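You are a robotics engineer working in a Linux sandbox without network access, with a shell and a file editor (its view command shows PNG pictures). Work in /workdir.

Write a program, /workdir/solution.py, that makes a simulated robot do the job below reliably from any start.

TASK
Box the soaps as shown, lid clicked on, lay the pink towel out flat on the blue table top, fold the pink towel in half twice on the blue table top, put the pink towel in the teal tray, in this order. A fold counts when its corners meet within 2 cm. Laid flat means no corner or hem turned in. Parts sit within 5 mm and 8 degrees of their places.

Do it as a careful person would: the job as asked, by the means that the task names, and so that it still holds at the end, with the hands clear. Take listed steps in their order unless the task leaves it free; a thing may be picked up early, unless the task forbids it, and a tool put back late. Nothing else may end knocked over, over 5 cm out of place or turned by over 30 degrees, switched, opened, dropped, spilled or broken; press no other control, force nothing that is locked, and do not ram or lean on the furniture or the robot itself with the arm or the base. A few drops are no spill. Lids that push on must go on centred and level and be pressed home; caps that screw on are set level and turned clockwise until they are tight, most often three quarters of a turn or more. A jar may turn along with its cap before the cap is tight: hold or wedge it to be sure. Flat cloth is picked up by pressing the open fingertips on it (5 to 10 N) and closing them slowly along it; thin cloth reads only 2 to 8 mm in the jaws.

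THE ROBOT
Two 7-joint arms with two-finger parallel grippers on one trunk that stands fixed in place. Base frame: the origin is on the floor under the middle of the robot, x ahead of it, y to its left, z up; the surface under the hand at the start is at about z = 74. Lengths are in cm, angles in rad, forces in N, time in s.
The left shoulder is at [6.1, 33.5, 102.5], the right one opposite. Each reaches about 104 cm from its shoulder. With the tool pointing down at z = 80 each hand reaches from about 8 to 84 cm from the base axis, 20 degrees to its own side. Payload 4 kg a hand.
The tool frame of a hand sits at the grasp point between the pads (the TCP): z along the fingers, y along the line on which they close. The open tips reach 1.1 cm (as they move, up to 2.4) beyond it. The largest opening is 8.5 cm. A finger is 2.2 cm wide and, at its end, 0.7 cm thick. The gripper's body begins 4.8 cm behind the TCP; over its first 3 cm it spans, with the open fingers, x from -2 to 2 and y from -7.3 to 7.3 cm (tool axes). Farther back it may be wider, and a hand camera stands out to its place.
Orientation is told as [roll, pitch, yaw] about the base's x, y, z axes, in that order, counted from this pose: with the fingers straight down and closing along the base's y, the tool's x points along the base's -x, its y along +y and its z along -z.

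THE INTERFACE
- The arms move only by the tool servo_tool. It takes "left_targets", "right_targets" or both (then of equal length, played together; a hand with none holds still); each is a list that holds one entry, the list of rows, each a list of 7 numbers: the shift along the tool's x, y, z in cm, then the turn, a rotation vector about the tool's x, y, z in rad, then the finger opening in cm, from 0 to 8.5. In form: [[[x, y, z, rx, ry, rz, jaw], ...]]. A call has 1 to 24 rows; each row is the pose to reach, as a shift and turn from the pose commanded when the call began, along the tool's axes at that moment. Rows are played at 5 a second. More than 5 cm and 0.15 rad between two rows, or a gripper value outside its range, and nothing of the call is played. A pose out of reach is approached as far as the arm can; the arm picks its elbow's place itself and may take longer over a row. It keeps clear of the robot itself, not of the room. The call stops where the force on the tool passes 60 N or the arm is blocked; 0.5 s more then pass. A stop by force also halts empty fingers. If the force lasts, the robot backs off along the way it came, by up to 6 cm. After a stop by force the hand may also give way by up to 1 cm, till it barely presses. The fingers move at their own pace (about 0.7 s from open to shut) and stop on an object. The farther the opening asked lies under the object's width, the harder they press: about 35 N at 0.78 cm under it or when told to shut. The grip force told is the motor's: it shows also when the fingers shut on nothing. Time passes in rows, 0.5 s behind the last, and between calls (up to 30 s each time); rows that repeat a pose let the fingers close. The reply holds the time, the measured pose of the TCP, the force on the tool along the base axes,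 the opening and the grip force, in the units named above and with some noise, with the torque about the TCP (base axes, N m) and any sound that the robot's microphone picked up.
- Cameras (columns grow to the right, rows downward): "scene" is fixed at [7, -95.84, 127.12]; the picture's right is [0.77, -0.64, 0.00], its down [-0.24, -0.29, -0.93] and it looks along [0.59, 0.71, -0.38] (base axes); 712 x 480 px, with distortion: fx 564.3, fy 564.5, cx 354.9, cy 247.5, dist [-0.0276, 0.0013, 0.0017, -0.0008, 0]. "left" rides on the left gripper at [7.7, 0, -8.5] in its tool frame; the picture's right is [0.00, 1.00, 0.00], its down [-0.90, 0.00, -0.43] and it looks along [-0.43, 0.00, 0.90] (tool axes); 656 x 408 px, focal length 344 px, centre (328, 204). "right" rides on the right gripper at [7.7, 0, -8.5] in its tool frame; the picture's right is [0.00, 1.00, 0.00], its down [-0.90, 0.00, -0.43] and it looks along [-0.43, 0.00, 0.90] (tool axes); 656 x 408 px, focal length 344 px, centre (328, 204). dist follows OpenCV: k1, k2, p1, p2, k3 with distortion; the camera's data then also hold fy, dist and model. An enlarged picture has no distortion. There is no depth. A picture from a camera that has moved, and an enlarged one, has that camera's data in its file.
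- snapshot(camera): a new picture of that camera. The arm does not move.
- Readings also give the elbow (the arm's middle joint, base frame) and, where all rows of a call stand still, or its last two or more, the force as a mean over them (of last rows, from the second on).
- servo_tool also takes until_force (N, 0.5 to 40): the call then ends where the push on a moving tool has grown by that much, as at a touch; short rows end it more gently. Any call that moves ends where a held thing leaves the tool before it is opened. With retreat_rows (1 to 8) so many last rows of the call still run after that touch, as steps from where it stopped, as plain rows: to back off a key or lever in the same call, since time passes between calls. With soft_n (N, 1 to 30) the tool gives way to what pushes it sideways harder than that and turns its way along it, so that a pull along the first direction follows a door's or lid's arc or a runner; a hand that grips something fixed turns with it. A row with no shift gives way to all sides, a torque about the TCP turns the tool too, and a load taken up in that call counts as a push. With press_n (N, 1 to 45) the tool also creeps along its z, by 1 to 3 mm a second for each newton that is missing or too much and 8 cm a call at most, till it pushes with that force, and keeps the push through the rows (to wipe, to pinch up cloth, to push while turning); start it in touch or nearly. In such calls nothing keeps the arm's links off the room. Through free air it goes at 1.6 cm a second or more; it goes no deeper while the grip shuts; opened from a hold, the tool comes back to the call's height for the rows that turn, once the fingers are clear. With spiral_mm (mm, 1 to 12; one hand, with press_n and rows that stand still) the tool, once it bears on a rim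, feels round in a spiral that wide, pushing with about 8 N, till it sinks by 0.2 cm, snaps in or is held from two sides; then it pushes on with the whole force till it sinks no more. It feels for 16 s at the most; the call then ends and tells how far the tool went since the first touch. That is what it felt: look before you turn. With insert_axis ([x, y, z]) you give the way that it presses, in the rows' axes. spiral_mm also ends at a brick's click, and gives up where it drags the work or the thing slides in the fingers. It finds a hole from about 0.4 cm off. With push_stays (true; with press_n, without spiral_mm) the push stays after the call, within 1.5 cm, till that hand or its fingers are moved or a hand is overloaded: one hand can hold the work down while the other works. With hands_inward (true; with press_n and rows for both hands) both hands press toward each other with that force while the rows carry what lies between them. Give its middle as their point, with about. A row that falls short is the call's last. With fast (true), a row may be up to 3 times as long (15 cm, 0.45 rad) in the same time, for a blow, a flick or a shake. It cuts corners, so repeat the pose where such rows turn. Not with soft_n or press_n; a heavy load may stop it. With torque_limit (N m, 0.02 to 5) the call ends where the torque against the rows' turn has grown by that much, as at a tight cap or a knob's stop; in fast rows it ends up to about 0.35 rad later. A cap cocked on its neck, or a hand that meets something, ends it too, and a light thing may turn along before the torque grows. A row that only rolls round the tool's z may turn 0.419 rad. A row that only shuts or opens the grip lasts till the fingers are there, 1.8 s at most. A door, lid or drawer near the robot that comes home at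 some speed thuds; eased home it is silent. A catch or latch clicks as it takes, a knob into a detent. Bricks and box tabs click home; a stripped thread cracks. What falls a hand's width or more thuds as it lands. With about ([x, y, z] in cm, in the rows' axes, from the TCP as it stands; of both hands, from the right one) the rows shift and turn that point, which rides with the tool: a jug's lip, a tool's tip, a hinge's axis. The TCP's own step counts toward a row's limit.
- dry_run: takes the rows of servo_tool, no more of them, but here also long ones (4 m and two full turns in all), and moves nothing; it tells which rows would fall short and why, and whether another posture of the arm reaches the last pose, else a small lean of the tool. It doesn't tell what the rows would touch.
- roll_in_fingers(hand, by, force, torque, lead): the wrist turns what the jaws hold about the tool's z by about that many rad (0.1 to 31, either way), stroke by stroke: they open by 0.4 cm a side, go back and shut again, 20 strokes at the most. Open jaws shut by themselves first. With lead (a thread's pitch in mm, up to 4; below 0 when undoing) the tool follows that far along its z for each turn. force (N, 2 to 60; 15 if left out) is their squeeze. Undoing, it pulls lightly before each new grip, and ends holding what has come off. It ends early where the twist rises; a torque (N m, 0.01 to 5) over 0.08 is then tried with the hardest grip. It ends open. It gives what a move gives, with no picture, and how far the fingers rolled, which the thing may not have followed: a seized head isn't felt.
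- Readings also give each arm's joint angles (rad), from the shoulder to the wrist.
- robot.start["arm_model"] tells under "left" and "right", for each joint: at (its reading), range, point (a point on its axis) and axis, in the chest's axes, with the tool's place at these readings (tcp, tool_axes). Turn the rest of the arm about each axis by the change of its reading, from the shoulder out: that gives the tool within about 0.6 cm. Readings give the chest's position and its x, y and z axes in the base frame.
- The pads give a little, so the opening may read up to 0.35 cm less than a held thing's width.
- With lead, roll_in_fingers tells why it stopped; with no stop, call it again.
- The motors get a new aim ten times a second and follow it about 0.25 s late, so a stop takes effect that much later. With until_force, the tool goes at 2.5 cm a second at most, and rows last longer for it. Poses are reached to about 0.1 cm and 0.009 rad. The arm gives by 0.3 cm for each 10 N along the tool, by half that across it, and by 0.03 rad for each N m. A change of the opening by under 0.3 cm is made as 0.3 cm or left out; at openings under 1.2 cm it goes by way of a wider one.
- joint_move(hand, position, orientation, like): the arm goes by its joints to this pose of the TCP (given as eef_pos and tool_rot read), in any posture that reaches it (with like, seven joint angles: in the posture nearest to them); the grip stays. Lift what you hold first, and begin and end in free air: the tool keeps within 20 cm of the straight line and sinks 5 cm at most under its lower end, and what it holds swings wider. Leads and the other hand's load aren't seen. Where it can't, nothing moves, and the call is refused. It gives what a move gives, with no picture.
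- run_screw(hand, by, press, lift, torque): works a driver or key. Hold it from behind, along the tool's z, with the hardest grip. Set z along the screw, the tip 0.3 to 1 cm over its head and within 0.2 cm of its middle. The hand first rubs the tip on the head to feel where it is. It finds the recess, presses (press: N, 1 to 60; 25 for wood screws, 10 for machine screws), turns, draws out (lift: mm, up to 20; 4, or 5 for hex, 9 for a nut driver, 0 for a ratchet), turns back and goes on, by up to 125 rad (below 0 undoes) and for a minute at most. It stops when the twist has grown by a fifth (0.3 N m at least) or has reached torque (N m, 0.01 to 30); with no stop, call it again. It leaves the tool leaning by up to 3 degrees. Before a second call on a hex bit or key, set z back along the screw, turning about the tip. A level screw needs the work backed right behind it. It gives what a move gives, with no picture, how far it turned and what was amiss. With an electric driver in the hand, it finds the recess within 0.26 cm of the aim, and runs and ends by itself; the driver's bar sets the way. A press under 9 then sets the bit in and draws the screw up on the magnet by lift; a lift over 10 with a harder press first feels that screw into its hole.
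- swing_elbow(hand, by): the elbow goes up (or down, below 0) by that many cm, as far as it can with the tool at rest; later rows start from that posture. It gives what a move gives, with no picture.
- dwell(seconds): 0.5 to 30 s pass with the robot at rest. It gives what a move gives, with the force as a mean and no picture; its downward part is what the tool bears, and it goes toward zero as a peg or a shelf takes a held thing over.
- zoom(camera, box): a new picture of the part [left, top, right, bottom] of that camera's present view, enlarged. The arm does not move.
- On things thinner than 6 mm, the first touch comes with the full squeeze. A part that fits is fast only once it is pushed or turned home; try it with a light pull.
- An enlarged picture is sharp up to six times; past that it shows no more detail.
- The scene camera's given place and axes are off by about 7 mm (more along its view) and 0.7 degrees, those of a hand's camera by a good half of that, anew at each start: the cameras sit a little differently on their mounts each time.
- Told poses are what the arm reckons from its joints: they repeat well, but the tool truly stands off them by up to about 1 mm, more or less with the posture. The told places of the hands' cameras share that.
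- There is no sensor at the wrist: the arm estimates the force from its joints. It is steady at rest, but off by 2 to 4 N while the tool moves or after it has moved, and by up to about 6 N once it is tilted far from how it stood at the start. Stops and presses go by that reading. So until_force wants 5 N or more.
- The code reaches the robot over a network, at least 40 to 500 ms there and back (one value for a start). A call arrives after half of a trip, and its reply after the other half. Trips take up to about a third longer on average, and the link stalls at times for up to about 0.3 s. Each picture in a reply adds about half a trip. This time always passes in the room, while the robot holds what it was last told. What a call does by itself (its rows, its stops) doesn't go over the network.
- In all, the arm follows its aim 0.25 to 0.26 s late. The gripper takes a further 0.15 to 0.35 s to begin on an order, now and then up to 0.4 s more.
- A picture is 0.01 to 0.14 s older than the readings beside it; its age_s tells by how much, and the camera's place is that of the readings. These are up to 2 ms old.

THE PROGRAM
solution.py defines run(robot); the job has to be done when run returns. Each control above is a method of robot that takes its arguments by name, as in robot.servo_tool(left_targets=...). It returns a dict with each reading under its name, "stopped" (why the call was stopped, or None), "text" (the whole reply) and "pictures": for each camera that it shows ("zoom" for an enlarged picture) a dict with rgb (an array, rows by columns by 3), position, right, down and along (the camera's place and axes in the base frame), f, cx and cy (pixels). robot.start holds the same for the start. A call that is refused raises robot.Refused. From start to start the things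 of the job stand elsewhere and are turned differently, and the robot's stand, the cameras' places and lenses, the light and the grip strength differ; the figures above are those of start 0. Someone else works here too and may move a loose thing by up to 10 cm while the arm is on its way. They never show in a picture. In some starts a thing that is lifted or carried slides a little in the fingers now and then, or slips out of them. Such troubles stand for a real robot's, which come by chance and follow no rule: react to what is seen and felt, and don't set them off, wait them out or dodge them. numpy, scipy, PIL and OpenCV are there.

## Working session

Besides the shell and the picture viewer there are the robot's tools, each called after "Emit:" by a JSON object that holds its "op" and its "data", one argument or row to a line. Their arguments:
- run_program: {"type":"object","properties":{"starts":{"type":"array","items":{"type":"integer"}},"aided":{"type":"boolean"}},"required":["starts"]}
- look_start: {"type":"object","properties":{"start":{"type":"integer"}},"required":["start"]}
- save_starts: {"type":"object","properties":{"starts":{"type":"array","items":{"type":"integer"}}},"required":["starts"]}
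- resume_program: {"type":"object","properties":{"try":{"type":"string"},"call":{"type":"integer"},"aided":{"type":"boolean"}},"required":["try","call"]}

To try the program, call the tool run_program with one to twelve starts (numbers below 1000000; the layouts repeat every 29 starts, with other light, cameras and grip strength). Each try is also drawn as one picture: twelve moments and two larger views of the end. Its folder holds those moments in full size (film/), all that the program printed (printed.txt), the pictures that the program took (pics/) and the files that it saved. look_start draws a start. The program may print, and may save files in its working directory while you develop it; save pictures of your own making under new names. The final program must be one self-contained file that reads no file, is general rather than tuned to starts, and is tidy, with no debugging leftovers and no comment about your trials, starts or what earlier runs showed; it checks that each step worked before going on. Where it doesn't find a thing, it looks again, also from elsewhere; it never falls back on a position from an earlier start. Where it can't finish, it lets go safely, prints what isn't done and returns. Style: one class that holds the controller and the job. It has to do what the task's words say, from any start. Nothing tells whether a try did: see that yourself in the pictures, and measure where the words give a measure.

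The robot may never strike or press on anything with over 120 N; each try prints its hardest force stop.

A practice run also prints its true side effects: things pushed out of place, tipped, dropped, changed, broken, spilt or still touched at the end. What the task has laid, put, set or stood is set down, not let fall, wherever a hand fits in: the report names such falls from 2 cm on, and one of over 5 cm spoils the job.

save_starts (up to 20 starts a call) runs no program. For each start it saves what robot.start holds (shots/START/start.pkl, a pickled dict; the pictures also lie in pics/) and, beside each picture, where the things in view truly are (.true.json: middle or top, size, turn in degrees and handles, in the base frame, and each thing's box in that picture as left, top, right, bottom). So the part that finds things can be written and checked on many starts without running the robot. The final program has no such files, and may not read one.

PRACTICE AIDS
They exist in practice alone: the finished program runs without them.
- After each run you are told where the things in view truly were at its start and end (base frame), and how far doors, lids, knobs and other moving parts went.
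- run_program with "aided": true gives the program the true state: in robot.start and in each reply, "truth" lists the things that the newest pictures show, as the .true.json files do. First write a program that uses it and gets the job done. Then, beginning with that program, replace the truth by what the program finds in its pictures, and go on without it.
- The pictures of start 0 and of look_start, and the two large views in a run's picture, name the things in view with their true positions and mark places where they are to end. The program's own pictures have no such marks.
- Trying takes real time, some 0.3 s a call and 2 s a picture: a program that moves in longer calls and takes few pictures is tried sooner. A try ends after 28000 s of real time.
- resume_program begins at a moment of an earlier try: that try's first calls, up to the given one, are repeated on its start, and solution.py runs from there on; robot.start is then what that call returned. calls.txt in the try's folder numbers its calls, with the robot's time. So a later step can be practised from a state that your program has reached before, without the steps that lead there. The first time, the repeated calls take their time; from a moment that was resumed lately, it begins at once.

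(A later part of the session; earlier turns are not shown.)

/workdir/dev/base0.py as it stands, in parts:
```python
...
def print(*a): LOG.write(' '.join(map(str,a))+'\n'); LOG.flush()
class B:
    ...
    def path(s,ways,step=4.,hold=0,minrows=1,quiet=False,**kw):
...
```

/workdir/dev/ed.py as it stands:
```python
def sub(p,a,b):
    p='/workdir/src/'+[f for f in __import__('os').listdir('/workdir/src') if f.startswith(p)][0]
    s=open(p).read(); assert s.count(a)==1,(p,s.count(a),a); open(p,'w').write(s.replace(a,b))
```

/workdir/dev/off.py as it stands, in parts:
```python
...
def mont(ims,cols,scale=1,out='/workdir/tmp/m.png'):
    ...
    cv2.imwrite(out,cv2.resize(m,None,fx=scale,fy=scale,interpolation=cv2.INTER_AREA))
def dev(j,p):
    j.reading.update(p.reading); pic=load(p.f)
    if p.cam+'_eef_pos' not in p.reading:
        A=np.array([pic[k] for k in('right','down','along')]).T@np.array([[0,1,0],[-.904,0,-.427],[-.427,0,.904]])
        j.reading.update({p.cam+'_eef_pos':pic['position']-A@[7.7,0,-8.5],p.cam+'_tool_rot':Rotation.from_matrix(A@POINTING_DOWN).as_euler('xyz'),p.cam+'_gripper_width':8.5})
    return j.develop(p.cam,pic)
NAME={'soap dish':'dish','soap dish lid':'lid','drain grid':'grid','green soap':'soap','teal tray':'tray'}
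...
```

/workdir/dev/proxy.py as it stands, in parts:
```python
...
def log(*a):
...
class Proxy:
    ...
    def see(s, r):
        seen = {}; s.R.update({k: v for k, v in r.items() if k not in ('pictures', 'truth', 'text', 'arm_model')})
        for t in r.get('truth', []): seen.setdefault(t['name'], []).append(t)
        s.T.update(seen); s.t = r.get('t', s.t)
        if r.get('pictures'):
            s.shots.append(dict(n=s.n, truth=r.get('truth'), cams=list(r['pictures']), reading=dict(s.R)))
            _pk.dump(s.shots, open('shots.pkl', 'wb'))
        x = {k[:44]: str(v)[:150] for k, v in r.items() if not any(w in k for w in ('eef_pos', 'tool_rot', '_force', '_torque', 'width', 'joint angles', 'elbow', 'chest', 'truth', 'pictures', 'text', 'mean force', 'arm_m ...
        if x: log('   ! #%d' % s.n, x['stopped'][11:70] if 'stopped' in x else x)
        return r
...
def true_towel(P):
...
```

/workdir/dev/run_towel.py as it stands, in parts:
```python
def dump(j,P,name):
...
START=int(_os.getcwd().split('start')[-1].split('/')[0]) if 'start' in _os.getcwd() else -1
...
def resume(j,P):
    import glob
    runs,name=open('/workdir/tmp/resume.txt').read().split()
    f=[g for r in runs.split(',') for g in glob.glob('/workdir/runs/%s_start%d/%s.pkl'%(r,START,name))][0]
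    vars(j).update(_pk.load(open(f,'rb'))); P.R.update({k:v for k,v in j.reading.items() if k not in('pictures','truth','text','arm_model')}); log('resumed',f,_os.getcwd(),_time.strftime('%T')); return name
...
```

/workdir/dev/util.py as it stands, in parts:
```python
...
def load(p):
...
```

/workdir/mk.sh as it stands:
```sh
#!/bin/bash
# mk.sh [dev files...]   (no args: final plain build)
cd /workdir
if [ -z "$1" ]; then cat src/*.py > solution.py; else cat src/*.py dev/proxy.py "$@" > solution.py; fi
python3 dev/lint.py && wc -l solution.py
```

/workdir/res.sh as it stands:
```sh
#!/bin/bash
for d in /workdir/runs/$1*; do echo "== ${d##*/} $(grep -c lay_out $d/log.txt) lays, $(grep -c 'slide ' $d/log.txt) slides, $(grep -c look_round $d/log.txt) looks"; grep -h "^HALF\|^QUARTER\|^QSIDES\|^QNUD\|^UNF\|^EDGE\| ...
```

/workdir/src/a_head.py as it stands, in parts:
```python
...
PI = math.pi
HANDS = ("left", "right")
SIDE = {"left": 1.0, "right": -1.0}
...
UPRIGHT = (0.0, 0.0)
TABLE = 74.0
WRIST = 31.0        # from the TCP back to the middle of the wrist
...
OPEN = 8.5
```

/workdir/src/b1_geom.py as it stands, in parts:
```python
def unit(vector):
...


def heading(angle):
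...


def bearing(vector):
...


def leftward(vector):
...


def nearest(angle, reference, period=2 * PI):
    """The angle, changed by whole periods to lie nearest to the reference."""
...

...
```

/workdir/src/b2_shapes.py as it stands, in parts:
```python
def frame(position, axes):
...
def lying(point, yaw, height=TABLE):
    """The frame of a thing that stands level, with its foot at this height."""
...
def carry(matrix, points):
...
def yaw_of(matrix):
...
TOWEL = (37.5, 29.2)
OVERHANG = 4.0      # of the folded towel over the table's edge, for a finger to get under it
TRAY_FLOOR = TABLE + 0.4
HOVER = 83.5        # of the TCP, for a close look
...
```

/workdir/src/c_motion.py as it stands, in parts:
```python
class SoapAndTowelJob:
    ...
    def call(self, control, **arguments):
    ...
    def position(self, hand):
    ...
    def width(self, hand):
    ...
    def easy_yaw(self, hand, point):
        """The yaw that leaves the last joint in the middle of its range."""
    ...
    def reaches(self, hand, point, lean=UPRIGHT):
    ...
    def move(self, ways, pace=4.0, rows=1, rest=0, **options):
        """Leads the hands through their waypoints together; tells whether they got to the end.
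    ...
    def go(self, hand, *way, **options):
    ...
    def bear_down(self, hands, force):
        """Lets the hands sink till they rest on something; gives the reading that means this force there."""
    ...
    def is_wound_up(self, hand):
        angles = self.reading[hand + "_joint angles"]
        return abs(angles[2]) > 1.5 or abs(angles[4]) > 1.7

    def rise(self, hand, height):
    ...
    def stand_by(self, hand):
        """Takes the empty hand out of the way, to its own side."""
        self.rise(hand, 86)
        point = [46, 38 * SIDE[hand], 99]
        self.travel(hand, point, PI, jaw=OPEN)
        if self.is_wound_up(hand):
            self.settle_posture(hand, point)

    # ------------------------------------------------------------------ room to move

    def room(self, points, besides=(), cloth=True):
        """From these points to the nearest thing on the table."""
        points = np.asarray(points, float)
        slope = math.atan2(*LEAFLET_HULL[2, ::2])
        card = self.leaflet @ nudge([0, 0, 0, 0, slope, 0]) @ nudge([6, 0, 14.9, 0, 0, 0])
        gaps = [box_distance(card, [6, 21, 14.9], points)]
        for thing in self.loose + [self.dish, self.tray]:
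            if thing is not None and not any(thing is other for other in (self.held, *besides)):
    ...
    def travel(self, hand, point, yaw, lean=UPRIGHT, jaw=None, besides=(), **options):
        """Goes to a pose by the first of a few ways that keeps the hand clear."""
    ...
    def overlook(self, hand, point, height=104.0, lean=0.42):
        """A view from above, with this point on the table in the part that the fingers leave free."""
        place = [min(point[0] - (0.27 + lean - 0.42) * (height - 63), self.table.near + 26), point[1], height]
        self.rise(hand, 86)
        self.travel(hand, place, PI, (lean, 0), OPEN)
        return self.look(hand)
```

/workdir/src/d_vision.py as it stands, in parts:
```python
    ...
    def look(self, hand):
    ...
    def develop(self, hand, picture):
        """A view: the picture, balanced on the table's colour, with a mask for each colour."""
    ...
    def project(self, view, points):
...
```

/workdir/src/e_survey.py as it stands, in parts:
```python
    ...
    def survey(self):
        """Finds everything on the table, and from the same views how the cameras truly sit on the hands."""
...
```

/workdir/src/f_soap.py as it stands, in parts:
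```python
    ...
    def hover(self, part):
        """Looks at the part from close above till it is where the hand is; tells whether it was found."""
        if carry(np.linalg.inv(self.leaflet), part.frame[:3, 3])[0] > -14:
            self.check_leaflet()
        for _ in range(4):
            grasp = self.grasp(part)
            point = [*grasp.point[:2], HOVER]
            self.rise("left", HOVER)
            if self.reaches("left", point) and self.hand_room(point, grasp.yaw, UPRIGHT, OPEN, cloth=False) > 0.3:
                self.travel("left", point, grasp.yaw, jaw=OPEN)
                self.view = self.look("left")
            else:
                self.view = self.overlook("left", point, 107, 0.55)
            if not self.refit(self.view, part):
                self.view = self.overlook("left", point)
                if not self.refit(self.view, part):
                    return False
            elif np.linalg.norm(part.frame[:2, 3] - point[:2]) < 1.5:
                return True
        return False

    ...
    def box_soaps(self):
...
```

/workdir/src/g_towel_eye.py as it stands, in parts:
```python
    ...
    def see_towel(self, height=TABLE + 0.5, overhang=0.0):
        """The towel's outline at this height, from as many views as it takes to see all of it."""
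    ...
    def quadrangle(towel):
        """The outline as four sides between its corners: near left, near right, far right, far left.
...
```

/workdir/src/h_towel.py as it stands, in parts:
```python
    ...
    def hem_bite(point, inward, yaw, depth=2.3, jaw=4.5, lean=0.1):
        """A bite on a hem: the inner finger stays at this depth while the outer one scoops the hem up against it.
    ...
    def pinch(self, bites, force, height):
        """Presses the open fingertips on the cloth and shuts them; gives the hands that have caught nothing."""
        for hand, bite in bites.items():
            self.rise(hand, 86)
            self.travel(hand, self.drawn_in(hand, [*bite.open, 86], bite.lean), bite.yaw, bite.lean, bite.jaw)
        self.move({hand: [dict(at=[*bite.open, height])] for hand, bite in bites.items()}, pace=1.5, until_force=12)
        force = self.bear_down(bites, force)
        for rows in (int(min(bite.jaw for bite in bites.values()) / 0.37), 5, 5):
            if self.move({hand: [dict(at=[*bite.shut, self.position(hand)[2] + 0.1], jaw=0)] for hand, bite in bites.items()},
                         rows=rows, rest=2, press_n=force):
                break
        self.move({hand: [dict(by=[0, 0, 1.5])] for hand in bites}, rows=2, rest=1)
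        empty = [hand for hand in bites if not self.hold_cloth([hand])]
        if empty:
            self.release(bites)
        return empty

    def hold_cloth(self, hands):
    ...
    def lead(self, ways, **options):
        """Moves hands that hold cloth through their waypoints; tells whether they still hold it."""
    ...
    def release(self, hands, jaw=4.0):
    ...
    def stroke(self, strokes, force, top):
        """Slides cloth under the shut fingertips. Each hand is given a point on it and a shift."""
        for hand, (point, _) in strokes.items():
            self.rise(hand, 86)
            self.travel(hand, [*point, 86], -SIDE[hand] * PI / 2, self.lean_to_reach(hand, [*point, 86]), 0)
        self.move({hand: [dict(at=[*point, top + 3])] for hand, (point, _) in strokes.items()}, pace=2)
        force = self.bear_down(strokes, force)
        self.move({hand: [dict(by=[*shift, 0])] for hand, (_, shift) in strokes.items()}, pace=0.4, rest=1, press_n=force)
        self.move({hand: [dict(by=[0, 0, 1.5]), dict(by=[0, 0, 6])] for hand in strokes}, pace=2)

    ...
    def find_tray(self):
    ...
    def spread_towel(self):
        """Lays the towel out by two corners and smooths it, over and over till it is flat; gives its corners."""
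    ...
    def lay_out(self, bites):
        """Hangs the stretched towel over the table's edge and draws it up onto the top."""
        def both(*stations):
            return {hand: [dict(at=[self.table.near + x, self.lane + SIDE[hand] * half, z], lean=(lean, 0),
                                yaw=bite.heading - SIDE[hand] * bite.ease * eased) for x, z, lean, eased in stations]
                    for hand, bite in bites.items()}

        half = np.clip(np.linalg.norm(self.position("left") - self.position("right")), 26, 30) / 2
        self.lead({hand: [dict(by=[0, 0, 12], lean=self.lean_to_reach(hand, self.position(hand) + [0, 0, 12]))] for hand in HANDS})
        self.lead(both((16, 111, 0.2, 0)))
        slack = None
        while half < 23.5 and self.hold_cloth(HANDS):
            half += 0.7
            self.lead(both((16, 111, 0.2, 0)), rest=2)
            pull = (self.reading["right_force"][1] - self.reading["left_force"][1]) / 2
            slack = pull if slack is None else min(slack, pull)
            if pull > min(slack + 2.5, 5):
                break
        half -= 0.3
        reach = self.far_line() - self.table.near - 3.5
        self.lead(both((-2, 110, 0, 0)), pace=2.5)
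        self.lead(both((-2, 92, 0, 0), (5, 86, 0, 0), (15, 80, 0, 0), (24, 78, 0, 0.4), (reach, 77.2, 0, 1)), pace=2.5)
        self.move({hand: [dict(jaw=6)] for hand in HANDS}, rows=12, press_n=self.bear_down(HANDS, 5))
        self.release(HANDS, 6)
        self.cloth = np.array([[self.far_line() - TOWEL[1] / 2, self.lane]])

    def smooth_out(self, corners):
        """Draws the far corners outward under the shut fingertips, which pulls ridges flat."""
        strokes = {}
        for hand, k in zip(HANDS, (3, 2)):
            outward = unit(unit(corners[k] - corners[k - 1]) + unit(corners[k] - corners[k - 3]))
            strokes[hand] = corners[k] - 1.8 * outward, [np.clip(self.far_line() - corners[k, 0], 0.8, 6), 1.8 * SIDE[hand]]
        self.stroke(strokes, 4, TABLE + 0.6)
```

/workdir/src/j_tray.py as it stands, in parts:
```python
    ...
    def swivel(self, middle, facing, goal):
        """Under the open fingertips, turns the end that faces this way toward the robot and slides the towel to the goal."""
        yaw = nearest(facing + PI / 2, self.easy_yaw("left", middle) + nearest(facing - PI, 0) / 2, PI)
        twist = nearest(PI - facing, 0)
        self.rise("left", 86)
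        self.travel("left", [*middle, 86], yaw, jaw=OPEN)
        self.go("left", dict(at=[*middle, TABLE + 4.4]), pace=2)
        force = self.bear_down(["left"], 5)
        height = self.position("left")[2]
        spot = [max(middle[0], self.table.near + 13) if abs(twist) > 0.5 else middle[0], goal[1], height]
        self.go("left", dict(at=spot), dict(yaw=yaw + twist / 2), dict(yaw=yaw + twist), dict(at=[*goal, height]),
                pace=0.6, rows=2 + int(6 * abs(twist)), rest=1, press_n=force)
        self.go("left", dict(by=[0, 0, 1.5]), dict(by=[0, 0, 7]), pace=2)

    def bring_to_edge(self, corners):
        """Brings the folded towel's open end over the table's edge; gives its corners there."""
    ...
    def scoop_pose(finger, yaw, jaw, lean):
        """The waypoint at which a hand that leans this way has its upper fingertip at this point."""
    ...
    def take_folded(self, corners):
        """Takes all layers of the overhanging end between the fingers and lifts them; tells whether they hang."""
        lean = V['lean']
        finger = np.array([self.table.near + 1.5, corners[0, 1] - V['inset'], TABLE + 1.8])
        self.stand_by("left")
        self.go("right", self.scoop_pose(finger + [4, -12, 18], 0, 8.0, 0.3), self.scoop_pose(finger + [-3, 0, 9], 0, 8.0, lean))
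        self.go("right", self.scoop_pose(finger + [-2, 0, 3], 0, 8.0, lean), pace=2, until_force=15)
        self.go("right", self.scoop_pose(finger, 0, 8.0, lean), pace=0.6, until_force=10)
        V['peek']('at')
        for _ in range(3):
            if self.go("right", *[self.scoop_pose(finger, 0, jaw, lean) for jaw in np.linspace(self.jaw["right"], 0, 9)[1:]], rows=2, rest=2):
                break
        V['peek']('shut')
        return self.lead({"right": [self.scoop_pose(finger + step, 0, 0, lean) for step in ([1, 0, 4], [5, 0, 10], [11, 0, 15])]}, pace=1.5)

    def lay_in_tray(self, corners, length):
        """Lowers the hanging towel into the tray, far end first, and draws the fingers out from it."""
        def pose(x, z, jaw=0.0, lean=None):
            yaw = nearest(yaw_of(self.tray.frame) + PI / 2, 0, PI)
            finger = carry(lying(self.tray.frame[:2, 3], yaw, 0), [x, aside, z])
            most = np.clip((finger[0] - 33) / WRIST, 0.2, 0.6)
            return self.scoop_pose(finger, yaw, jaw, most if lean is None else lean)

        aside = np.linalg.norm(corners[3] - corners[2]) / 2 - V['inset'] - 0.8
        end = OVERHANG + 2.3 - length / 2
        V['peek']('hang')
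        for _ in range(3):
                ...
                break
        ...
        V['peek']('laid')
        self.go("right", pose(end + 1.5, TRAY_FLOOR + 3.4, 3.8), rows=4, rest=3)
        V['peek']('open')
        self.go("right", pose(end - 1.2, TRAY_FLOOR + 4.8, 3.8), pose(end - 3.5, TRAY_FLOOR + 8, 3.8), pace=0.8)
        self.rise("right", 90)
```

```bash
cd /workdir
cat > tmp/t.py <<'E'
exec(open('/workdir/dev/off.py').read())
ims=[cv2.resize(cv2.imread(f),(360,240),interpolation=cv2.INTER_AREA) for st in (3,2) for f in sorted(glob.glob('runs/040_start%d/pics/*zoom*.png'%st))]
print(len(ims),cv2.imread(sorted(glob.glob('runs/040_start3/pics/*zoom*.png'))[0]).shape); mont(ims,3,1)
E
python3 tmp/t.py; cat $(ls runs/040_start3/pics/*zoom*.json | head -1) | head -c 600
```

```text
6 (481, 712, 3)
{"position": [14.75, -98.97, 157.03], "right": [0.8167, -0.577, 0.0], "down": [-0.3526, -0.4991, -0.7916], "along": [0.4568, 0.6465, -0.6111], "f": 3419.1, "cx": 586.8, "cy": 172.4, "age_s": 0.097}
```

View /workdir/tmp/m.png

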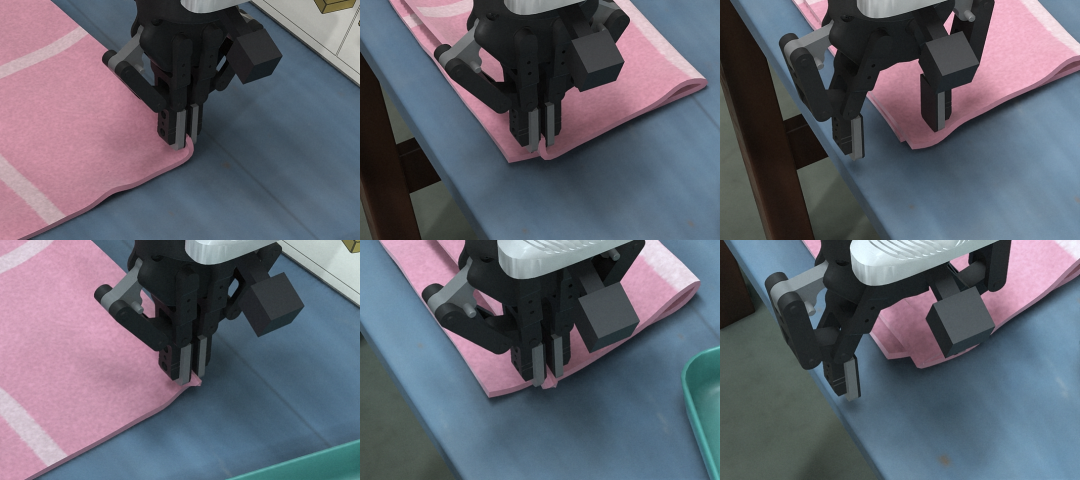

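```bash
cd /workdir; cp -r src bak/src_0100; python3 - <<'E'
exec(open('dev/ed.py').read())
sub('c_','''        return abs(angles[2]) > 1.5 or abs(angles[4]) > 1.7
''','''        return abs(angles[2]) > 1.5 or abs(angles[4]) > 1.7 or angles[5] < 0
''')
sub('c_','''    # ------------------------------------------------------------------ room to move
''','''    def get_ready(self, hand, height=86.0):
        """Lifts the empty hand, and mends the arm's posture where that has left the wrist near its stops."""
        self.rise(hand, height)
        if self.is_wound_up(hand):
            self.stand_by(hand)

    # ------------------------------------------------------------------ room to move
''')
sub('c_','''point[1], height]
        self.rise(hand, 86)''','''point[1], height]
        self.get_ready(hand)''')
sub('f_','''            self.rise("left", HOVER)
            if self.reaches("left", point) and''','''            self.get_ready("left", HOVER)
            if self.reaches("left", point) and''')
sub('h_','''        for hand, bite in bites.items():
            self.rise(hand, 86)
            self.travel''','''        for hand in bites:
            self.get_ready(hand)
        for hand, bite in bites.items():
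            self.travel''')
sub('h_','''        for hand, (point, _) in strokes.items():
            self.rise(hand, 86)
''','''        for hand in strokes:
            self.get_ready(hand)
        for hand, (point, _) in strokes.items():
''')
sub('h_','''        self.lead(both((-2, 110, 0, 0)), pace=2.5)
        self.lead(both((-2, 92, 0, 0), (5, 86, 0, 0), (15, 80, 0, 0), (24, 78, 0, 0.4), (reach, 77.2, 0, 1)), pace=2.5)
        self.move({hand: [dict(jaw=6)] for hand in HANDS}, rows=12, press_n=self.bear_down(HANDS, 5))
        self.release(HANDS, 6)
''','''        if self.hold_cloth(HANDS) and self.lead(both((-2, 110, 0, 0)), pace=2.5):
            self.lead(both((-2, 92, 0, 0), (5, 86, 0, 0), (15, 80, 0, 0), (24, 78, 0, 0.4), (reach, 77.2, 0, 1)), pace=2.5)
        if all(self.position(hand)[2] < 80 for hand in HANDS):
            self.move({hand: [dict(jaw=6)] for hand in HANDS}, rows=12, press_n=self.bear_down(HANDS, 5))
            self.release(HANDS, 6)
        else:
            self.trail(max(HANDS, key=lambda hand: (self.hold_cloth([hand]), not self.is_wound_up(hand))))
''')
sub('h_','''    def smooth_out(self, corners):''','''    def trail(self, hand):
        """Lays the towel down on the table from this hand alone."""
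        other = HANDS[hand == "left"]
        self.go(other, dict(jaw=OPEN), rows=3, rest=2)
        self.stand_by(other)
        near, side = self.table.near, SIDE[hand]
        self.lead({hand: [dict(at=[near + 10, self.lane - 4 * side, 116], lean=(0.2, 0))]}, pace=2.5)
        self.lead({hand: [dict(at=[near + 14, self.lane, 96]), dict(at=[near + 26, self.lane + 14 * side, 78.5], lean=UPRIGHT)]}, pace=2.5)
        self.release([hand])

    def smooth_out(self, corners):''')
E
cat > src/i_fold.py <<'E'

    # ------------------------------------------------------------------ folding

    def carry_over(self, bites, goals, rise, landing, power=1.0):
        """Carries the pinched hem over in an arc."""
        shares = (1 - np.cos(np.linspace(0, PI, 9)[1:])) / 2
        self.lead({hand: [dict(at=[*bite.shut + (goals[hand] - bite.shut) * share, landing + rise * abs(math.sin(PI * share)) ** power],
                               lean=bite.lean * (1 - share) + 0.14 * unit(goals[hand] - bite.shut) * share) for share in shares]
                   for hand, bite in bites.items()}, pace=2)

    def lay_hem(self, outwards, jaw):
        """One finger of each hand pins the cloth down while the other, as it opens, brushes the hem out flat."""
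        force = self.bear_down(outwards, 4)
        self.move({hand: [dict(by=[*outward * (jaw - 0.5) / 2, 0], jaw=jaw)] for hand, outward in outwards.items()},
                  rows=int(2.2 * jaw), rest=2, press_n=force)
        self.move({hand: [dict(by=[0, 0, 2]), dict(by=[0, 0, 7])] for hand in outwards}, pace=2)

    def lean_along_hem(self, hand, bite, along):
        """Leans the hand out along the hem, which leaves the bite as it is, till it reaches there."""
        step = 0.04 * along * np.sign(along @ (bite.open - self.shoulder[hand][:2]))
        for _ in range(7):
            if not self.reaches(hand, [*bite.open, TABLE + 3], bite.lean):
                bite.lean, bite.open, bite.shut = bite.lean + step, bite.open - 2.2 * step, bite.shut - 2.2 * step

    def fold_forward(self, corners):
        """Lays the far hem on the near one, a little to the right; tells whether the hands had it."""
        along = unit(corners[1] - corners[0])
        bites, goals, inwards = {}, {}, {}
        for hand, far, near in zip(HANDS, corners[[3, 2]], corners[:2]):
            inward = inwards[hand] = unit(near - far)
            bites[hand] = self.hem_bite(far + 1.6 * SIDE[hand] * unit(corners[2] - corners[3]), inward, -SIDE[hand] * PI / 2)
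            self.lean_along_hem(hand, bites[hand], along)
            goals[hand] = near + (SIDE[hand] + 1.3) * along - (2.1 + 0.35 * SIDE[hand]) * inward
        if self.pinch(bites, 8, TABLE + 4.5):
            return False
        self.carry_over(bites, goals, 9, TABLE + 3.7)
        self.lay_hem(inwards, 5)
        return True

    def fold_sideways(self, corners):
        """Lays the left end on the right one; tells whether the hand had it."""
        start, end = np.array([0.58, 0.42]) @ corners[[[0, 3], [1, 2]]]
        inward = unit(end - start)
        bites = {"left": self.hem_bite(start, inward, PI, 4.5, 6.0, 0.05)}
        if self.pinch(bites, 8, TABLE + 4.6):
            return False
        self.carry_over(bites, {"left": end - 5.0 * inward}, 12, TABLE + 4.9, 0.5)
        self.lay_hem({"left": inward}, OPEN)
        return True

    def top_bite(self, hand, point, line):
        """A bite along this line with both fingers on the cloth, which catches the top layer alone."""
        return Record(open=point, shut=point, jaw=4.0, lean=np.zeros(2),
                      yaw=nearest(bearing(line) + PI / 2, self.easy_yaw(hand, point), PI))

    def shift_top(self, hand, point, line, shift, top):
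        """Picks the top layer up at this point and sets it down that much further on."""
        if not self.pinch({hand: self.top_bite(hand, point, line)}, 6, top + 3.2):
            self.lead({hand: [dict(by=[*shift, 0]), dict(by=[0, 0, -1.0])]}, pace=0.5, rest=1)
            self.go(hand, dict(jaw=4.0), rows=8)
            self.release([hand])

    def unfold(self):
        """Turns the top layers back, so that the towel can be laid out anew."""
        self.stand_by("right")
        shape = self.quadrangle(self.see_towel(TABLE + 1.2))
        if shape.sides.max() < 0.8 * TOWEL[0]:
            start, end = np.array([0.3, 0.7]) @ shape.corners[[[1, 2], [0, 3]]]
            self.turn_back({"left": (start, unit(end - start))}, TOWEL[0], TABLE + 2.4)
            shape = self.quadrangle(self.see_towel(TABLE + 1.2))
        if shape.sides.min() < 0.8 * TOWEL[1]:
            along = unit(shape.corners[1] - shape.corners[0])
            self.turn_back({hand: (corner + 3 * SIDE[hand] * along, leftward(along))
                            for hand, corner in zip(HANDS, shape.corners)}, TOWEL[1], TABLE + 1.2)

    def turn_back(self, hems, span, top):
        """Each hand takes the top layer behind a point of its hem and lays it open, this far across."""
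        for depth in (3.5, 5.0):
            bites = {hand: self.top_bite(hand, point + depth * inward, inward) for hand, (point, inward) in hems.items()}
            if not self.pinch(bites, 6, top + 3.2):
                goals = {hand: point + (span - depth) * inward for hand, (point, inward) in hems.items()}
                self.carry_over(bites, goals, 0.32 * span, top + 2.5)
                self.move({hand: [dict(jaw=3.5), dict(by=[0, 0, 0.5]), dict(by=[*4 * inward, 0])] for hand, (_, inward) in hems.items()}, rows=3)
                self.release(bites)
                break
        self.stand_by("right")

    def corner_view(self, hand, corner, side):
        """An enlarged view of a near corner, from outside it on this side."""
        self.get_ready(hand)
        self.travel(hand, [corner[0] - 7, corner[1] + 2 * side, 99], -side * PI / 2, jaw=OPEN, rest=2)
        x, y = self.project(self.look(hand), [corner[0] + 3, corner[1] - 3 * side, TABLE + 1.5])
        box = [int(value) for value in (x - 130, max(y - 80, 0), x + 130, max(y - 80, 0) + 160)]
        return self.develop(hand, self.call("zoom", camera=hand, box=box)["pictures"]["zoom"])
E
python3 - <<'E'
exec(open('/workdir/dev/ed.py').read())
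import re
p='/workdir/src/j_tray.py'; s=open(p).read()
s=re.sub(r" *V\['peek'\]\('\w+'\)\n","",s).replace("V['lean']","0.6").replace("V['inset']","GRIP_INSET"); open(p,'w').write(s)
sub('j_','''        self.rise("left", 86)
''','''        self.get_ready("left")
''')
sub('j_','''        end = OVERHANG + 2.3 - length / 2''','''        end = OVERHANG + 2.5 - length / 2''')
sub('j_','''        self.go("right", pose(end + 1.5, TRAY_FLOOR + 3.4, 3.8), rows=4, rest=3)
        self.go("right", pose(end - 1.2, TRAY_FLOOR + 4.8, 3.8), pose(end - 3.5, TRAY_FLOOR + 8, 3.8), pace=0.8)
        self.rise("right", 90)''','''        self.go("right", pose(end, TRAY_FLOOR + 1.8), pace=0.3, until_force=8)
        self.go("right", *[pose(end, TRAY_FLOOR + 1.8, jaw, math.asin(1.4 / (jaw + 0.7))) for jaw in np.arange(2, 7.6, 0.5)], rows=2, rest=2)
        self.go("right", dict(by=[0, 0, 2]), dict(by=[0, 0, 9]), pace=1.5)''')
sub('j_','''lean=None):
            yaw''','''lean=0.6):
            yaw''')
sub('j_','''            most = np.clip((finger[0] - 33) / WRIST, 0.2, 0.6)
            return self.scoop_pose(finger, yaw, jaw, most if lean is None else lean)''','''            return self.scoop_pose(finger, yaw, jaw, min(lean, max((finger[0] - 33) / WRIST, 0.2)))''')
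sub('b2_','''TRAY_FLOOR =''','''GRIP_INSET = 5.5    # of the hold on the folded towel, from its loose corners
TRAY_FLOOR =''')
sub('j_','''        self.stand_by("left")
''','''        self.stand_by("left")
        self.stand_by("right")
''')
E
cat > dev/s_f.py <<'E'
def C(P): return np.array(P.T['pink towel'][0]['own_corners'])
def order(P,c): return np.linalg.norm(c[:,None]-C(P)[:,:2],axis=2).argmin(1)
def tray(P): t=P.T['teal tray'][0]; return 'tray %s %s'%(t['centre'][:2],t['yaw'])
def zoomat(P,q,r=40):
    c=P.start['pictures']['scene']; q=(np.array(q)-c['position'])@np.array([c[k] for k in('right','down','along')]).T; x,y=np.array([c['cx'],c['cy']])+c['f']*q[:2]/q[2]
    x,y=np.clip([x,y],[1.5*r,r],[711-1.5*r,479-r]); P.zoom(camera='scene',box=[int(x-1.5*r),int(y-r),int(x+1.5*r),int(y+r)])
def sweep_fold(j,corners):
    start, end = np.array([0.58, 0.42]) @ corners[[[0, 3], [1, 2]]]; inward = unit(end - start)
    bites = {"left": j.hem_bite(start, inward, PI, 4.5, 6.0, 0.05)}
    if j.pinch(bites, 8, TABLE + 4.6): return False
    j.carry_over(bites, {"left": end - 5.4 * inward}, 12, TABLE + 4.6, 0.5)
    j.go("left", dict(jaw=3.5,lean=UPRIGHT), rows=4); j.go("left", dict(by=[0, 0, 0.8]), dict(by=[*7 * inward, 0]), pace=1.5); j.release(bites); return True
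def STAGES(j,P,stage):
    def four(tag,out):
        "offsets from the bottom corner: (outward, toward the open side)"
        T=C(P)[k,:2]; A=np.array([out,-leftward(out)]).T; d=np.linalg.norm(T[:,None]-T,axis=2).max(); R=(T-T[1])@A
        log(tag,'gap %.2f'%d,'outer',R[0].round(1),'up-in',R[3].round(1),'low-in',R[2].round(1),'z',(C(P)[k[[0,3,2]],2]-74).round(1)); return d
    j.survey(); j.stand_by('right'); j.box_soaps(); dump(j,P,'boxed')
    for _ in range(3):
        c=j.spread_towel(); dump(j,P,'flat'); k=order(P,c); F=C(P)[k,:2]
        if j.fold_forward(c): break
    for h,q in zip(HANDS,c): j.corner_view(h,q,SIDE[h])
    j.stand_by('right')
    A=np.array([-unit(c[0]-c[3]),-unit(c[1]-c[0])]).T
    s=j.quadrangle(j.see_towel(75.1)); c=s.corners; dump(j,P,'half'); T=C(P)[k,:2]; log('HALF L',((T[3]-T[0])@A).round(1),'R',((T[2]-T[1])@A).round(1),'crept',((T-F)[:2]@A).round(1),'sides',s.sides.round(1))
    mode=('pin','sweep')[START%4==3]
    j.fold_sideways(c) if mode=='pin' else sweep_fold(j,c)
    s=j.quadrangle(j.see_towel(75.6)); c=s.corners; dump(j,P,'quarter'); four('QUARTER '+mode,-leftward(unit(c[2]-c[1]))); log('QSIDES',s.sides.round(1),s.stray,'crept',(C(P)[k[1],:2]-T[1]).round(1))
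    j.corner_view('right',c[1],-1)
    if abs(s.sides-[20,15,20,15]).max()>3: return
    j.find_tray(); j.stand_by('right')
    c,l=j.bring_to_edge(c); dump(j,P,'edge'); four('EDGE',unit(c[0]-c[3]))
    if j.take_folded(c):
        log('WIDTH',j.width('right'),np.round(j.reading['right_joint angles'],1)); j.lay_in_tray(c,l)
    j.overlook('right',j.tray.frame[:2,3],104); log(true_towel(P),tray(P)); yaw=nearest(yaw_of(j.tray.frame)+PI/2,0,PI); print(four('FINAL',-heading(yaw)))
    j.corner_view('right',carry(lying(j.tray.frame[:2,3],yaw,0),[-9,6.7,0])[:2],1); zoomat(P,j.tray.frame[:3,3],70)
E
python3 - <<'E'
p='/workdir/dev/off.py'; s=open(p).read()
s=s.replace("    return j.develop(p.cam,pic)","    return j.develop(p.cam,pic)").replace("def dev(j,p):\n","def dev(j,p):\n    if p.cam=='zoom': p.cam=min(HANDS,key=lambda h:np.linalg.norm(load(p.f)['position']-np.array(p.reading[h+'_eef_pos'])))\n")
open(p,'w').write(s)
E
./mk.sh dev/run_towel.py dev/s_f.py
```

```text
1633 solution.py
```

Emit:
{"op": "run_program", "data": {
  "starts": [3,1,4,5],
  "aided": true
}}

```text
start 3: the program ran to its end; ended at 828 s after 378 calls; force stops 0; side effects: none; picture: runs/041_start3/film.png
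truly, at the start (base frame, cm): soap dish middle [58.4, 34.0, 75.1], turned -172.0 degrees; drain grid middle [43.0, 15.1, 75.4], turned -10.0 degrees; green soap middle [39.2, 32.8, 75.2], turned 73.0 degrees; green soap middle [57.3, 7.3, 75.2], turned 68.0 degrees; soap dish lid middle [62.9, 20.8, 75.4], turned -5.0 degrees; pink towel middle [50.4, -8.6, 76.0], its own corners [[60.0, -7.3, 74.4], [51.7, -18.3, 74.3], [49.3, -22.9, 76.1], [50.3, 3.7, 74.5]], 29% lying open; blue table top top [69.2, -8.0, 74.0], turned -90.0 degrees; towel tray top [58.1, -39.5, 74.4], turned -99.0 degrees; teal tray middle [58.1, -39.5, 75.7], turned -99.0 degrees
truly, at the end (base frame, cm): soap dish middle [58.4, 34.0, 75.1], turned -172.0 degrees; soap dish lid middle [58.4, 34.0, 76.6], turned 8.0 degrees; pink towel middle [58.9, -38.8, 75.8], its own corners [[52.5, -30.9, 76.1], [55.1, -31.7, 74.7], [53.4, -31.5, 74.7], [50.4, -31.6, 74.7]], 25% lying open; blue table top top [69.2, -8.0, 74.0], turned -90.0 degrees; towel tray top [57.7, -39.4, 74.4], turned -98.0 degrees; teal tray middle [57.7, -39.4, 75.7], turned -98.0 degrees
4.701063709417266

start 1: the program ran to its end; ended at 754 s after 404 calls; force stops 0; side effects: none; picture: runs/041_start1/film.png
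truly, at the start (base frame, cm): soap dish middle [56.1, 25.8, 75.1], turned -96.0 degrees; drain grid middle [42.1, 26.0, 75.4], turned -92.0 degrees; green soap middle [53.3, 43.9, 75.2], turned 16.0 degrees; green soap middle [38.7, 14.7, 75.2], turned -88.0 degrees; soap dish lid middle [82.7, 34.6, 75.4], turned -15.0 degrees; pink towel middle [54.7, -5.5, 76.1], its own corners [[64.4, -7.6, 74.3], [53.4, -15.1, 74.3], [51.0, -19.2, 76.3], [58.3, 4.1, 75.9]], 31% lying open; blue table top top [69.2, -3.0, 74.0], turned -90.0 degrees; towel tray top [56.4, -33.2, 74.4], turned -73.0 degrees; teal tray middle [56.4, -33.2, 75.7], turned -73.0 degrees; leaflet middle [80.6, 6.2, 87.3], turned -96.0 degrees
truly, at the end (base frame, cm): soap dish middle [51.3, 35.7, 75.1], turned 0.0 degrees; soap dish lid middle [51.3, 35.7, 76.6], turned 0.0 degrees; pink towel middle [56.8, -32.3, 76.1], its own corners [[46.7, -29.6, 76.1], [47.3, -25.4, 74.7], [48.8, -29.6, 75.3], [46.4, -31.1, 74.7]], 27% lying open; blue table top top [69.2, -3.0, 74.0], turned -90.0 degrees; towel tray top [56.0, -33.2, 74.4], turned -73.0 degrees; teal tray middle [56.0, -33.2, 75.7], turned -73.0 degrees
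5.770615218501406

start 4: the program ran to its end; ended at 529 s after 255 calls; force stops 0; side effects: none; picture: runs/041_start4/film.png
truly, at the start (base frame, cm): soap dish middle [58.4, 38.5, 75.1], turned 85.0 degrees; drain grid middle [48.0, 31.6, 75.4], turned -75.0 degrees; green soap middle [50.4, 18.1, 75.2], turned 6.0 degrees; green soap middle [42.3, 6.9, 75.2], turned -55.0 degrees; soap dish lid middle [78.7, 24.5, 75.4], turned -73.0 degrees; pink towel middle [49.7, -5.9, 76.0], its own corners [[57.9, 0.1, 74.5], [56.3, -13.7, 74.3], [58.8, -17.5, 74.8], [40.4, 3.7, 75.0]], 32% lying open; blue table top top [69.2, -3.0, 74.0], turned -90.0 degrees; towel tray top [53.1, -41.2, 74.4], turned -63.0 degrees; leaflet middle [84.2, -10.6, 87.3], turned -82.0 degrees; teal tray middle [53.1, -41.2, 75.7], turned -63.0 degrees
truly, at the end (base frame, cm): soap dish middle [58.5, 38.5, 75.1], turned 85.0 degrees; soap dish lid middle [58.5, 38.5, 76.6], turned 85.0 degrees; pink towel middle [54.6, -40.7, 75.8], its own corners [[43.4, -39.7, 74.9], [44.7, -38.1, 75.2], [44.5, -39.2, 74.7], [43.3, -38.7, 76.5]], 27% lying open; blue table top top [69.2, -3.0, 74.0], turned -90.0 degrees; towel tray top [53.1, -41.2, 74.4], turned -63.0 degrees; teal tray middle [53.1, -41.2, 75.7], turned -63.0 degrees
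2.0615528128088343

start 5: the program ran to its end; ended at 533 s after 230 calls; force stops 0; side effects: none; picture: runs/041_start5/film.png
truly, at the start (base frame, cm): soap dish middle [69.2, 38.5, 75.1], turned -84.0 degrees; drain grid middle [53.7, 24.1, 75.4], turned -86.0 degrees; green soap middle [45.1, 32.1, 75.2], turned -138.0 degrees; green soap middle [63.8, 22.3, 75.2], turned -166.0 degrees; soap dish lid middle [81.0, 22.6, 75.4], turned 102.0 degrees; pink towel middle [58.2, -5.1, 76.1], its own corners [[67.8, -2.4, 74.3], [62.2, -14.2, 74.3], [61.4, -19.4, 74.5], [54.4, 6.9, 75.8]], 31% lying open; blue table top top [74.2, -3.0, 74.0], turned -90.0 degrees; towel tray top [67.6, -31.6, 74.4], turned -93.0 degrees
truly, at the end (base frame, cm): soap dish middle [69.5, 38.5, 75.1], turned -84.0 degrees; soap dish lid middle [69.5, 38.5, 76.6], turned 96.0 degrees; pink towel middle [67.6, -30.8, 76.1], its own corners [[59.3, -24.7, 76.3], [59.5, -25.0, 74.8], [61.2, -24.7, 75.2], [57.9, -25.0, 74.7]], 25% lying open; blue table top top [74.2, -3.0, 74.0], turned -90.0 degrees; towel tray top [66.8, -31.5, 74.4], turned -92.0 degrees; teal tray middle [66.8, -31.5, 75.7], turned -92.0 degrees
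3.3136083051561824
```

```bash
cd /workdir; W=170 ./res.sh 041 "^   ! " | grep -v "held thing\|snap\|^END\|it sank"; cat > tmp/t.py <<'E'
exec(open('/workdir/dev/off.py').read())
ims=[cv2.resize(cv2.imread(f),(290,180),interpolation=cv2.INTER_AREA) for st in (1,3,4,5) for f in sorted(glob.glob('runs/041_start%d/pics/*zoom*.png'%st))]
mont(ims,5,1)
E
python3 tmp/t.py
```

```text
== 041_start1 3 lays, 1 slides, 0 looks
   ! #345 {'2.52 times; it has an f,cx and cy of its ow': ''}
   ! #348 {'2.52 times; it has an f,cx and cy of its ow': ''}
HALF L [-0.1,-1.5] R [0.1,-1.4] crept [[0.6,-0.2],[-0.7,0.3]] sides [39.0,14.8,38.0,14.9]
QUARTER pin gap 4.41 outer [3.3,-0.3] up-in [4.3,-1.1] low-in [1.2,-0.2] z [2.1,0.3,0.7]
QSIDES [20.6,14.6,19.8,14.9] 0.51 crept [-1.0,-0.2]
   ! #368 {'2.52 times; it has an f,cx and cy of its ow': ''}
EDGE gap 4.05 outer [3.3,-0.1] up-in [3.9,-1.1] low-in [1.2,-0.2] z [1.8,-0.6,0.7]
WIDTH 1.73 [1.1,0.4,0.1,2.0,0.9,0.6,-0.1]
FINAL gap 5.77 outer [1.8,-3.8] up-in [2.5,-5.2] low-in [-0.2,-4.5] z [2.1,0.7,1.3]
   ! #403 {'2.52 times; it has an f,cx and cy of its ow': ''}
   ! #404 {'3.35 times; it has an f,cx and cy of its ow': ''}
== 041_start3 5 lays, 0 slides, 2 looks
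   ! #317 {'2.52 times; it has an f,cx and cy of its ow': ''}
   ! #321 {'2.52 times; it has an f,cx and cy of its ow': ''}
HALF L [0.1,-1.0] R [0.3,-1.2] crept [[0.2,-0.4],[-0.4,0.4]] sides [37.8,14.6,38.1,14.7]
QUARTER sweep gap 2.40 outer [0.6,-0.3] up-in [2.3,-0.5] low-in [1.0,-0.1] z [2.5,1.2,0.7]
QSIDES [21.0,14.9,19.2,15.3] 0.96 crept [0.1,0.0]
   ! #341 {'2.52 times; it has an f,cx and cy of its ow': ''}
EDGE gap 2.21 outer [0.6,0.0] up-in [2.1,-0.6] low-in [0.8,-0.2] z [2.3,0.2,-0.1]
WIDTH 1.65 [1.1,0.4,0.2,2.0,0.9,0.6,-0.1]
FINAL gap 4.70 outer [2.7,0.4] up-in [4.7,-0.6] low-in [1.7,-0.1] z [2.1,0.7,0.7]
   ! #377 {'2.52 times; it has an f,cx and cy of its ow': ''}
   ! #378 {'3.38 times; it has an f,cx and cy of its ow': ''}
== 041_start4 2 lays, 2 slides, 0 looks
   ! #196 {'2.52 times; it has an f,cx and cy of its ow': ''}
   ! #200 {'2.52 times; it has an f,cx and cy of its ow': ''}
HALF L [0.7,-0.9] R [0.2,-1.0] crept [[-0.4,-0.2],[0.0,0.0]] sides [38.3,14.6,38.3,15.4]
QUARTER pin gap 2.75 outer [2.0,-0.3] up-in [2.5,-1.1] low-in [0.8,-0.2] z [2.5,1.1,0.8]
QSIDES [19.7,14.5,19.3,15.4] 0.78 crept [-0.1,0.8]
   ! #220 {'2.52 times; it has an f,cx and cy of its ow': ''}
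EDGE gap 2.82 outer [1.8,-0.2] up-in [2.6,-1.0] low-in [0.8,-0.2] z [2.1,0.6,0.5]
WIDTH 1.08 [1.1,0.4,0.1,2.0,0.9,0.6,-0.1]
FINAL gap 2.06 outer [0.8,1.0] up-in [1.2,0.0] low-in [-0.7,0.9] z [2.5,0.9,1.2]
   ! #254 {'2.52 times; it has an f,cx and cy of its ow': ''}
   ! #255 {'3.38 times; it has an f,cx and cy of its ow': ''}
== 041_start5 1 lays, 1 slides, 1 looks
   ! #174 {'2.52 times; it has an f,cx and cy of its ow': ''}
   ! #177 {'2.52 times; it has an f,cx and cy of its ow': ''}
HALF L [-0.3,-1.3] R [0.0,-1.6] crept [[0.1,0.4],[-0.3,0.7]] sides [39.1,14.3,38.1,15.1]
QUARTER pin gap 4.74 outer [3.6,-0.6] up-in [4.7,-0.5] low-in [1.4,0.0] z [1.5,0.3,0.7]
QSIDES [21.5,14.8,20.7,15.3] 0.68 crept [-0.9,-0.4]
   ! #196 {'2.52 times; it has an f,cx and cy of its ow': ''}
EDGE gap 4.04 outer [3.5,-0.4] up-in [4.0,-0.6] low-in [1.3,0.0] z [1.6,-0.9,0.7]
WIDTH 0.76 [0.9,0.5,0.0,1.9,0.9,0.6,-0.0]
FINAL gap 3.31 outer [0.2,0.3] up-in [1.6,-0.1] low-in [-1.7,0.4] z [2.3,0.7,1.2]
   ! #229 {'2.52 times; it has an f,cx and cy of its ow': ''}
   ! #230 {'3.38 times; it has an f,cx and cy of its ow': ''}
```

View /workdir/tmp/m.png

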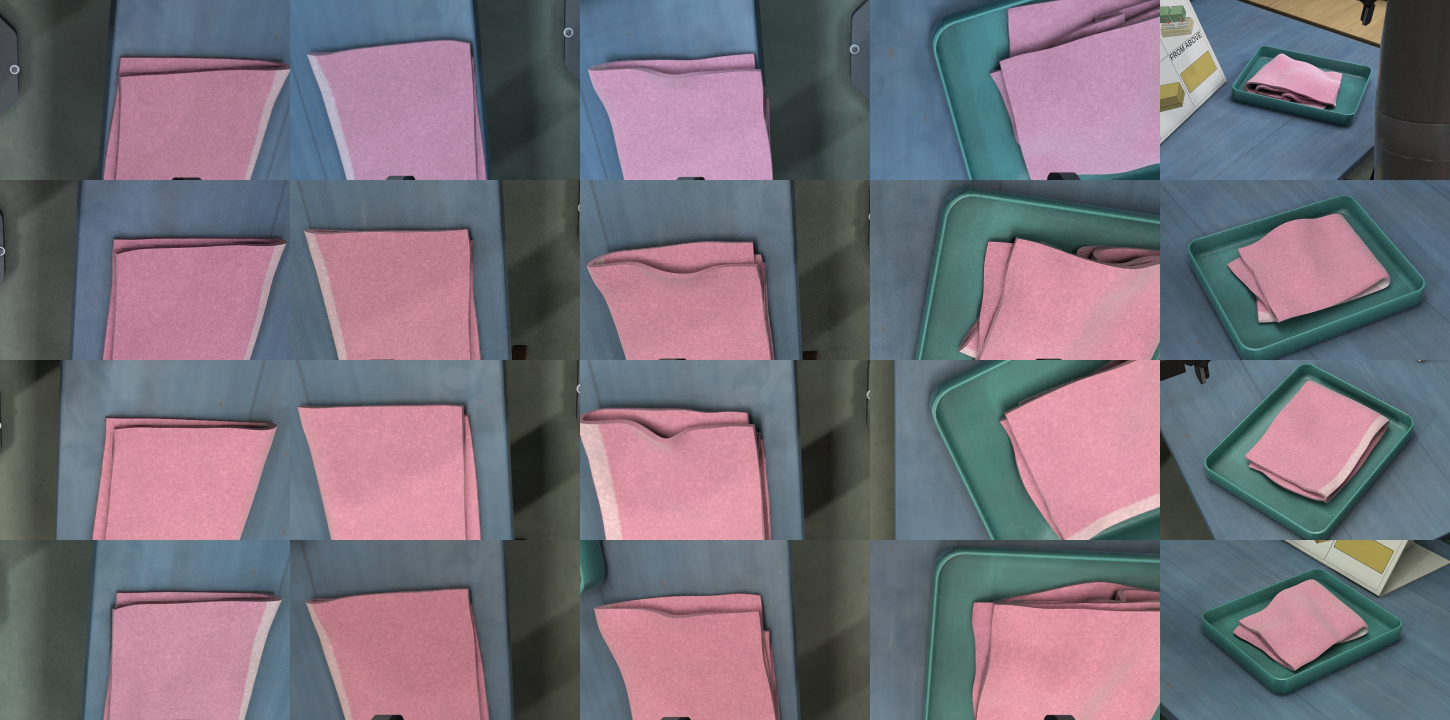

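```bash
cd /workdir
sed -i "s/'allow a turn', 'taken'/'allow a turn', 'taken', 'times; it has'/" dev/proxy.py; grep DUMP runs/041_start5/log.txt; grep DUMP runs/041_start4/log.txt; echo "041 half" > tmp/resume.txt
python3 - <<'E'
exec(open('/workdir/dev/ed.py').read())
sub('i_','end - 5.0 * inward','end - 8.0 * inward')
s=open('/workdir/dev/s_f.py').read(); open('/workdir/dev/s_lib.py','w').write(s[:s.index('def STAGES')]+'''
def four(P,k,tag,out):
    "offsets from the bottom corner: (outward, toward the open side)"
    T=C(P)[k,:2]; A=np.array([out,-leftward(out)]).T; d=np.linalg.norm(T[:,None]-T,axis=2).max(); R=(T-T[1])@A
    log(tag,'gap %.2f'%d,'outer',R[0].round(1),'up-in',R[3].round(1),'low-in',R[2].round(1),'z',(C(P)[k[[0,3,2,1]],2]-74).round(1)); return d
def watch(j,P,hand,r,k,out):
    "zoom on the hand after each of its moves"
    f=j.move
    def g(ways,**o):
        a=f(ways,**o)
        if hand in ways and j.position(hand)[2]<95:
            zoomat(P,j.position(hand)+[3,0,-3],r); four(P,k,'  #%d %s w%.2f F%s'%(P.n,j.position(hand).round(1).tolist(),j.width(hand),j.reading[hand+'_force']),out)
        return a
    j.move=g; return lambda: setattr(j,'move',f)
def true_order(P):
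    "B_left, B_right, T_right, T_left of a half-folded towel"
    c=C(P); i=np.argsort(-c[:,1]); l,r=i[:2],i[2:]; return np.array([l[c[l,1].argmax()],r[c[r,1].argmax()],r[c[r,1].argmin()],l[c[l,1].argmin()]])
''')
E
cat > dev/s_g.py <<'E'
def STAGES(j,P,stage):
    c=j.quadrangle(j.see_towel(75.1)).corners; k=true_order(P)
    off=watch(j,P,'left',45,k,np.array([0,-1.])); j.fold_sideways(c); off()
    s=j.quadrangle(j.see_towel(75.6)); c=s.corners; dump(j,P,'quarter'); four(P,k,'QUARTER',-leftward(unit(c[2]-c[1])))
    j.find_tray(); j.stand_by('right')
    c,l=j.bring_to_edge(c); dump(j,P,'edge'); four(P,k,'EDGE',unit(c[0]-c[3]))
    off=watch(j,P,'right',60,k,np.array([-1.,0]))
    if j.take_folded(c): j.lay_in_tray(c,l)
    off(); j.overlook('right',j.tray.frame[:2,3],104); yaw=nearest(yaw_of(j.tray.frame)+PI/2,0,PI); print(four(P,k,'FINAL',-heading(yaw)))
E
cat > dev/zm.py <<'E'
exec(open('/workdir/dev/off.py').read())
# zm.py rundir first last : the zooms of a run
w=int(os.environ.get('W',300)); F=sorted(f for D in glob.glob('/workdir/runs/%s'%sys.argv[1]) for f in glob.glob(D+'/pics/*zoom*.png'))[int(sys.argv[2]):int(sys.argv[3]) or None]
ims=[cv2.resize(cv2.imread(f),(w,w*2//3),interpolation=cv2.INTER_AREA) for f in F]
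for f,im in zip(F,ims): cv2.putText(im,os.path.basename(f)[:3],(3,14),0,0.45,(255,255,255))
mont(ims,int(os.environ.get('C',4)),1)
E
./mk.sh dev/run_towel.py dev/s_lib.py dev/s_g.py
```

```text
DUMP boxed call 98
DUMP flat call 159
DUMP half call 180
DUMP quarter call 193
DUMP edge call 209
DUMP boxed call 101
DUMP flat call 180
DUMP half call 203
DUMP quarter call 217
DUMP edge call 234
1635 solution.py
```

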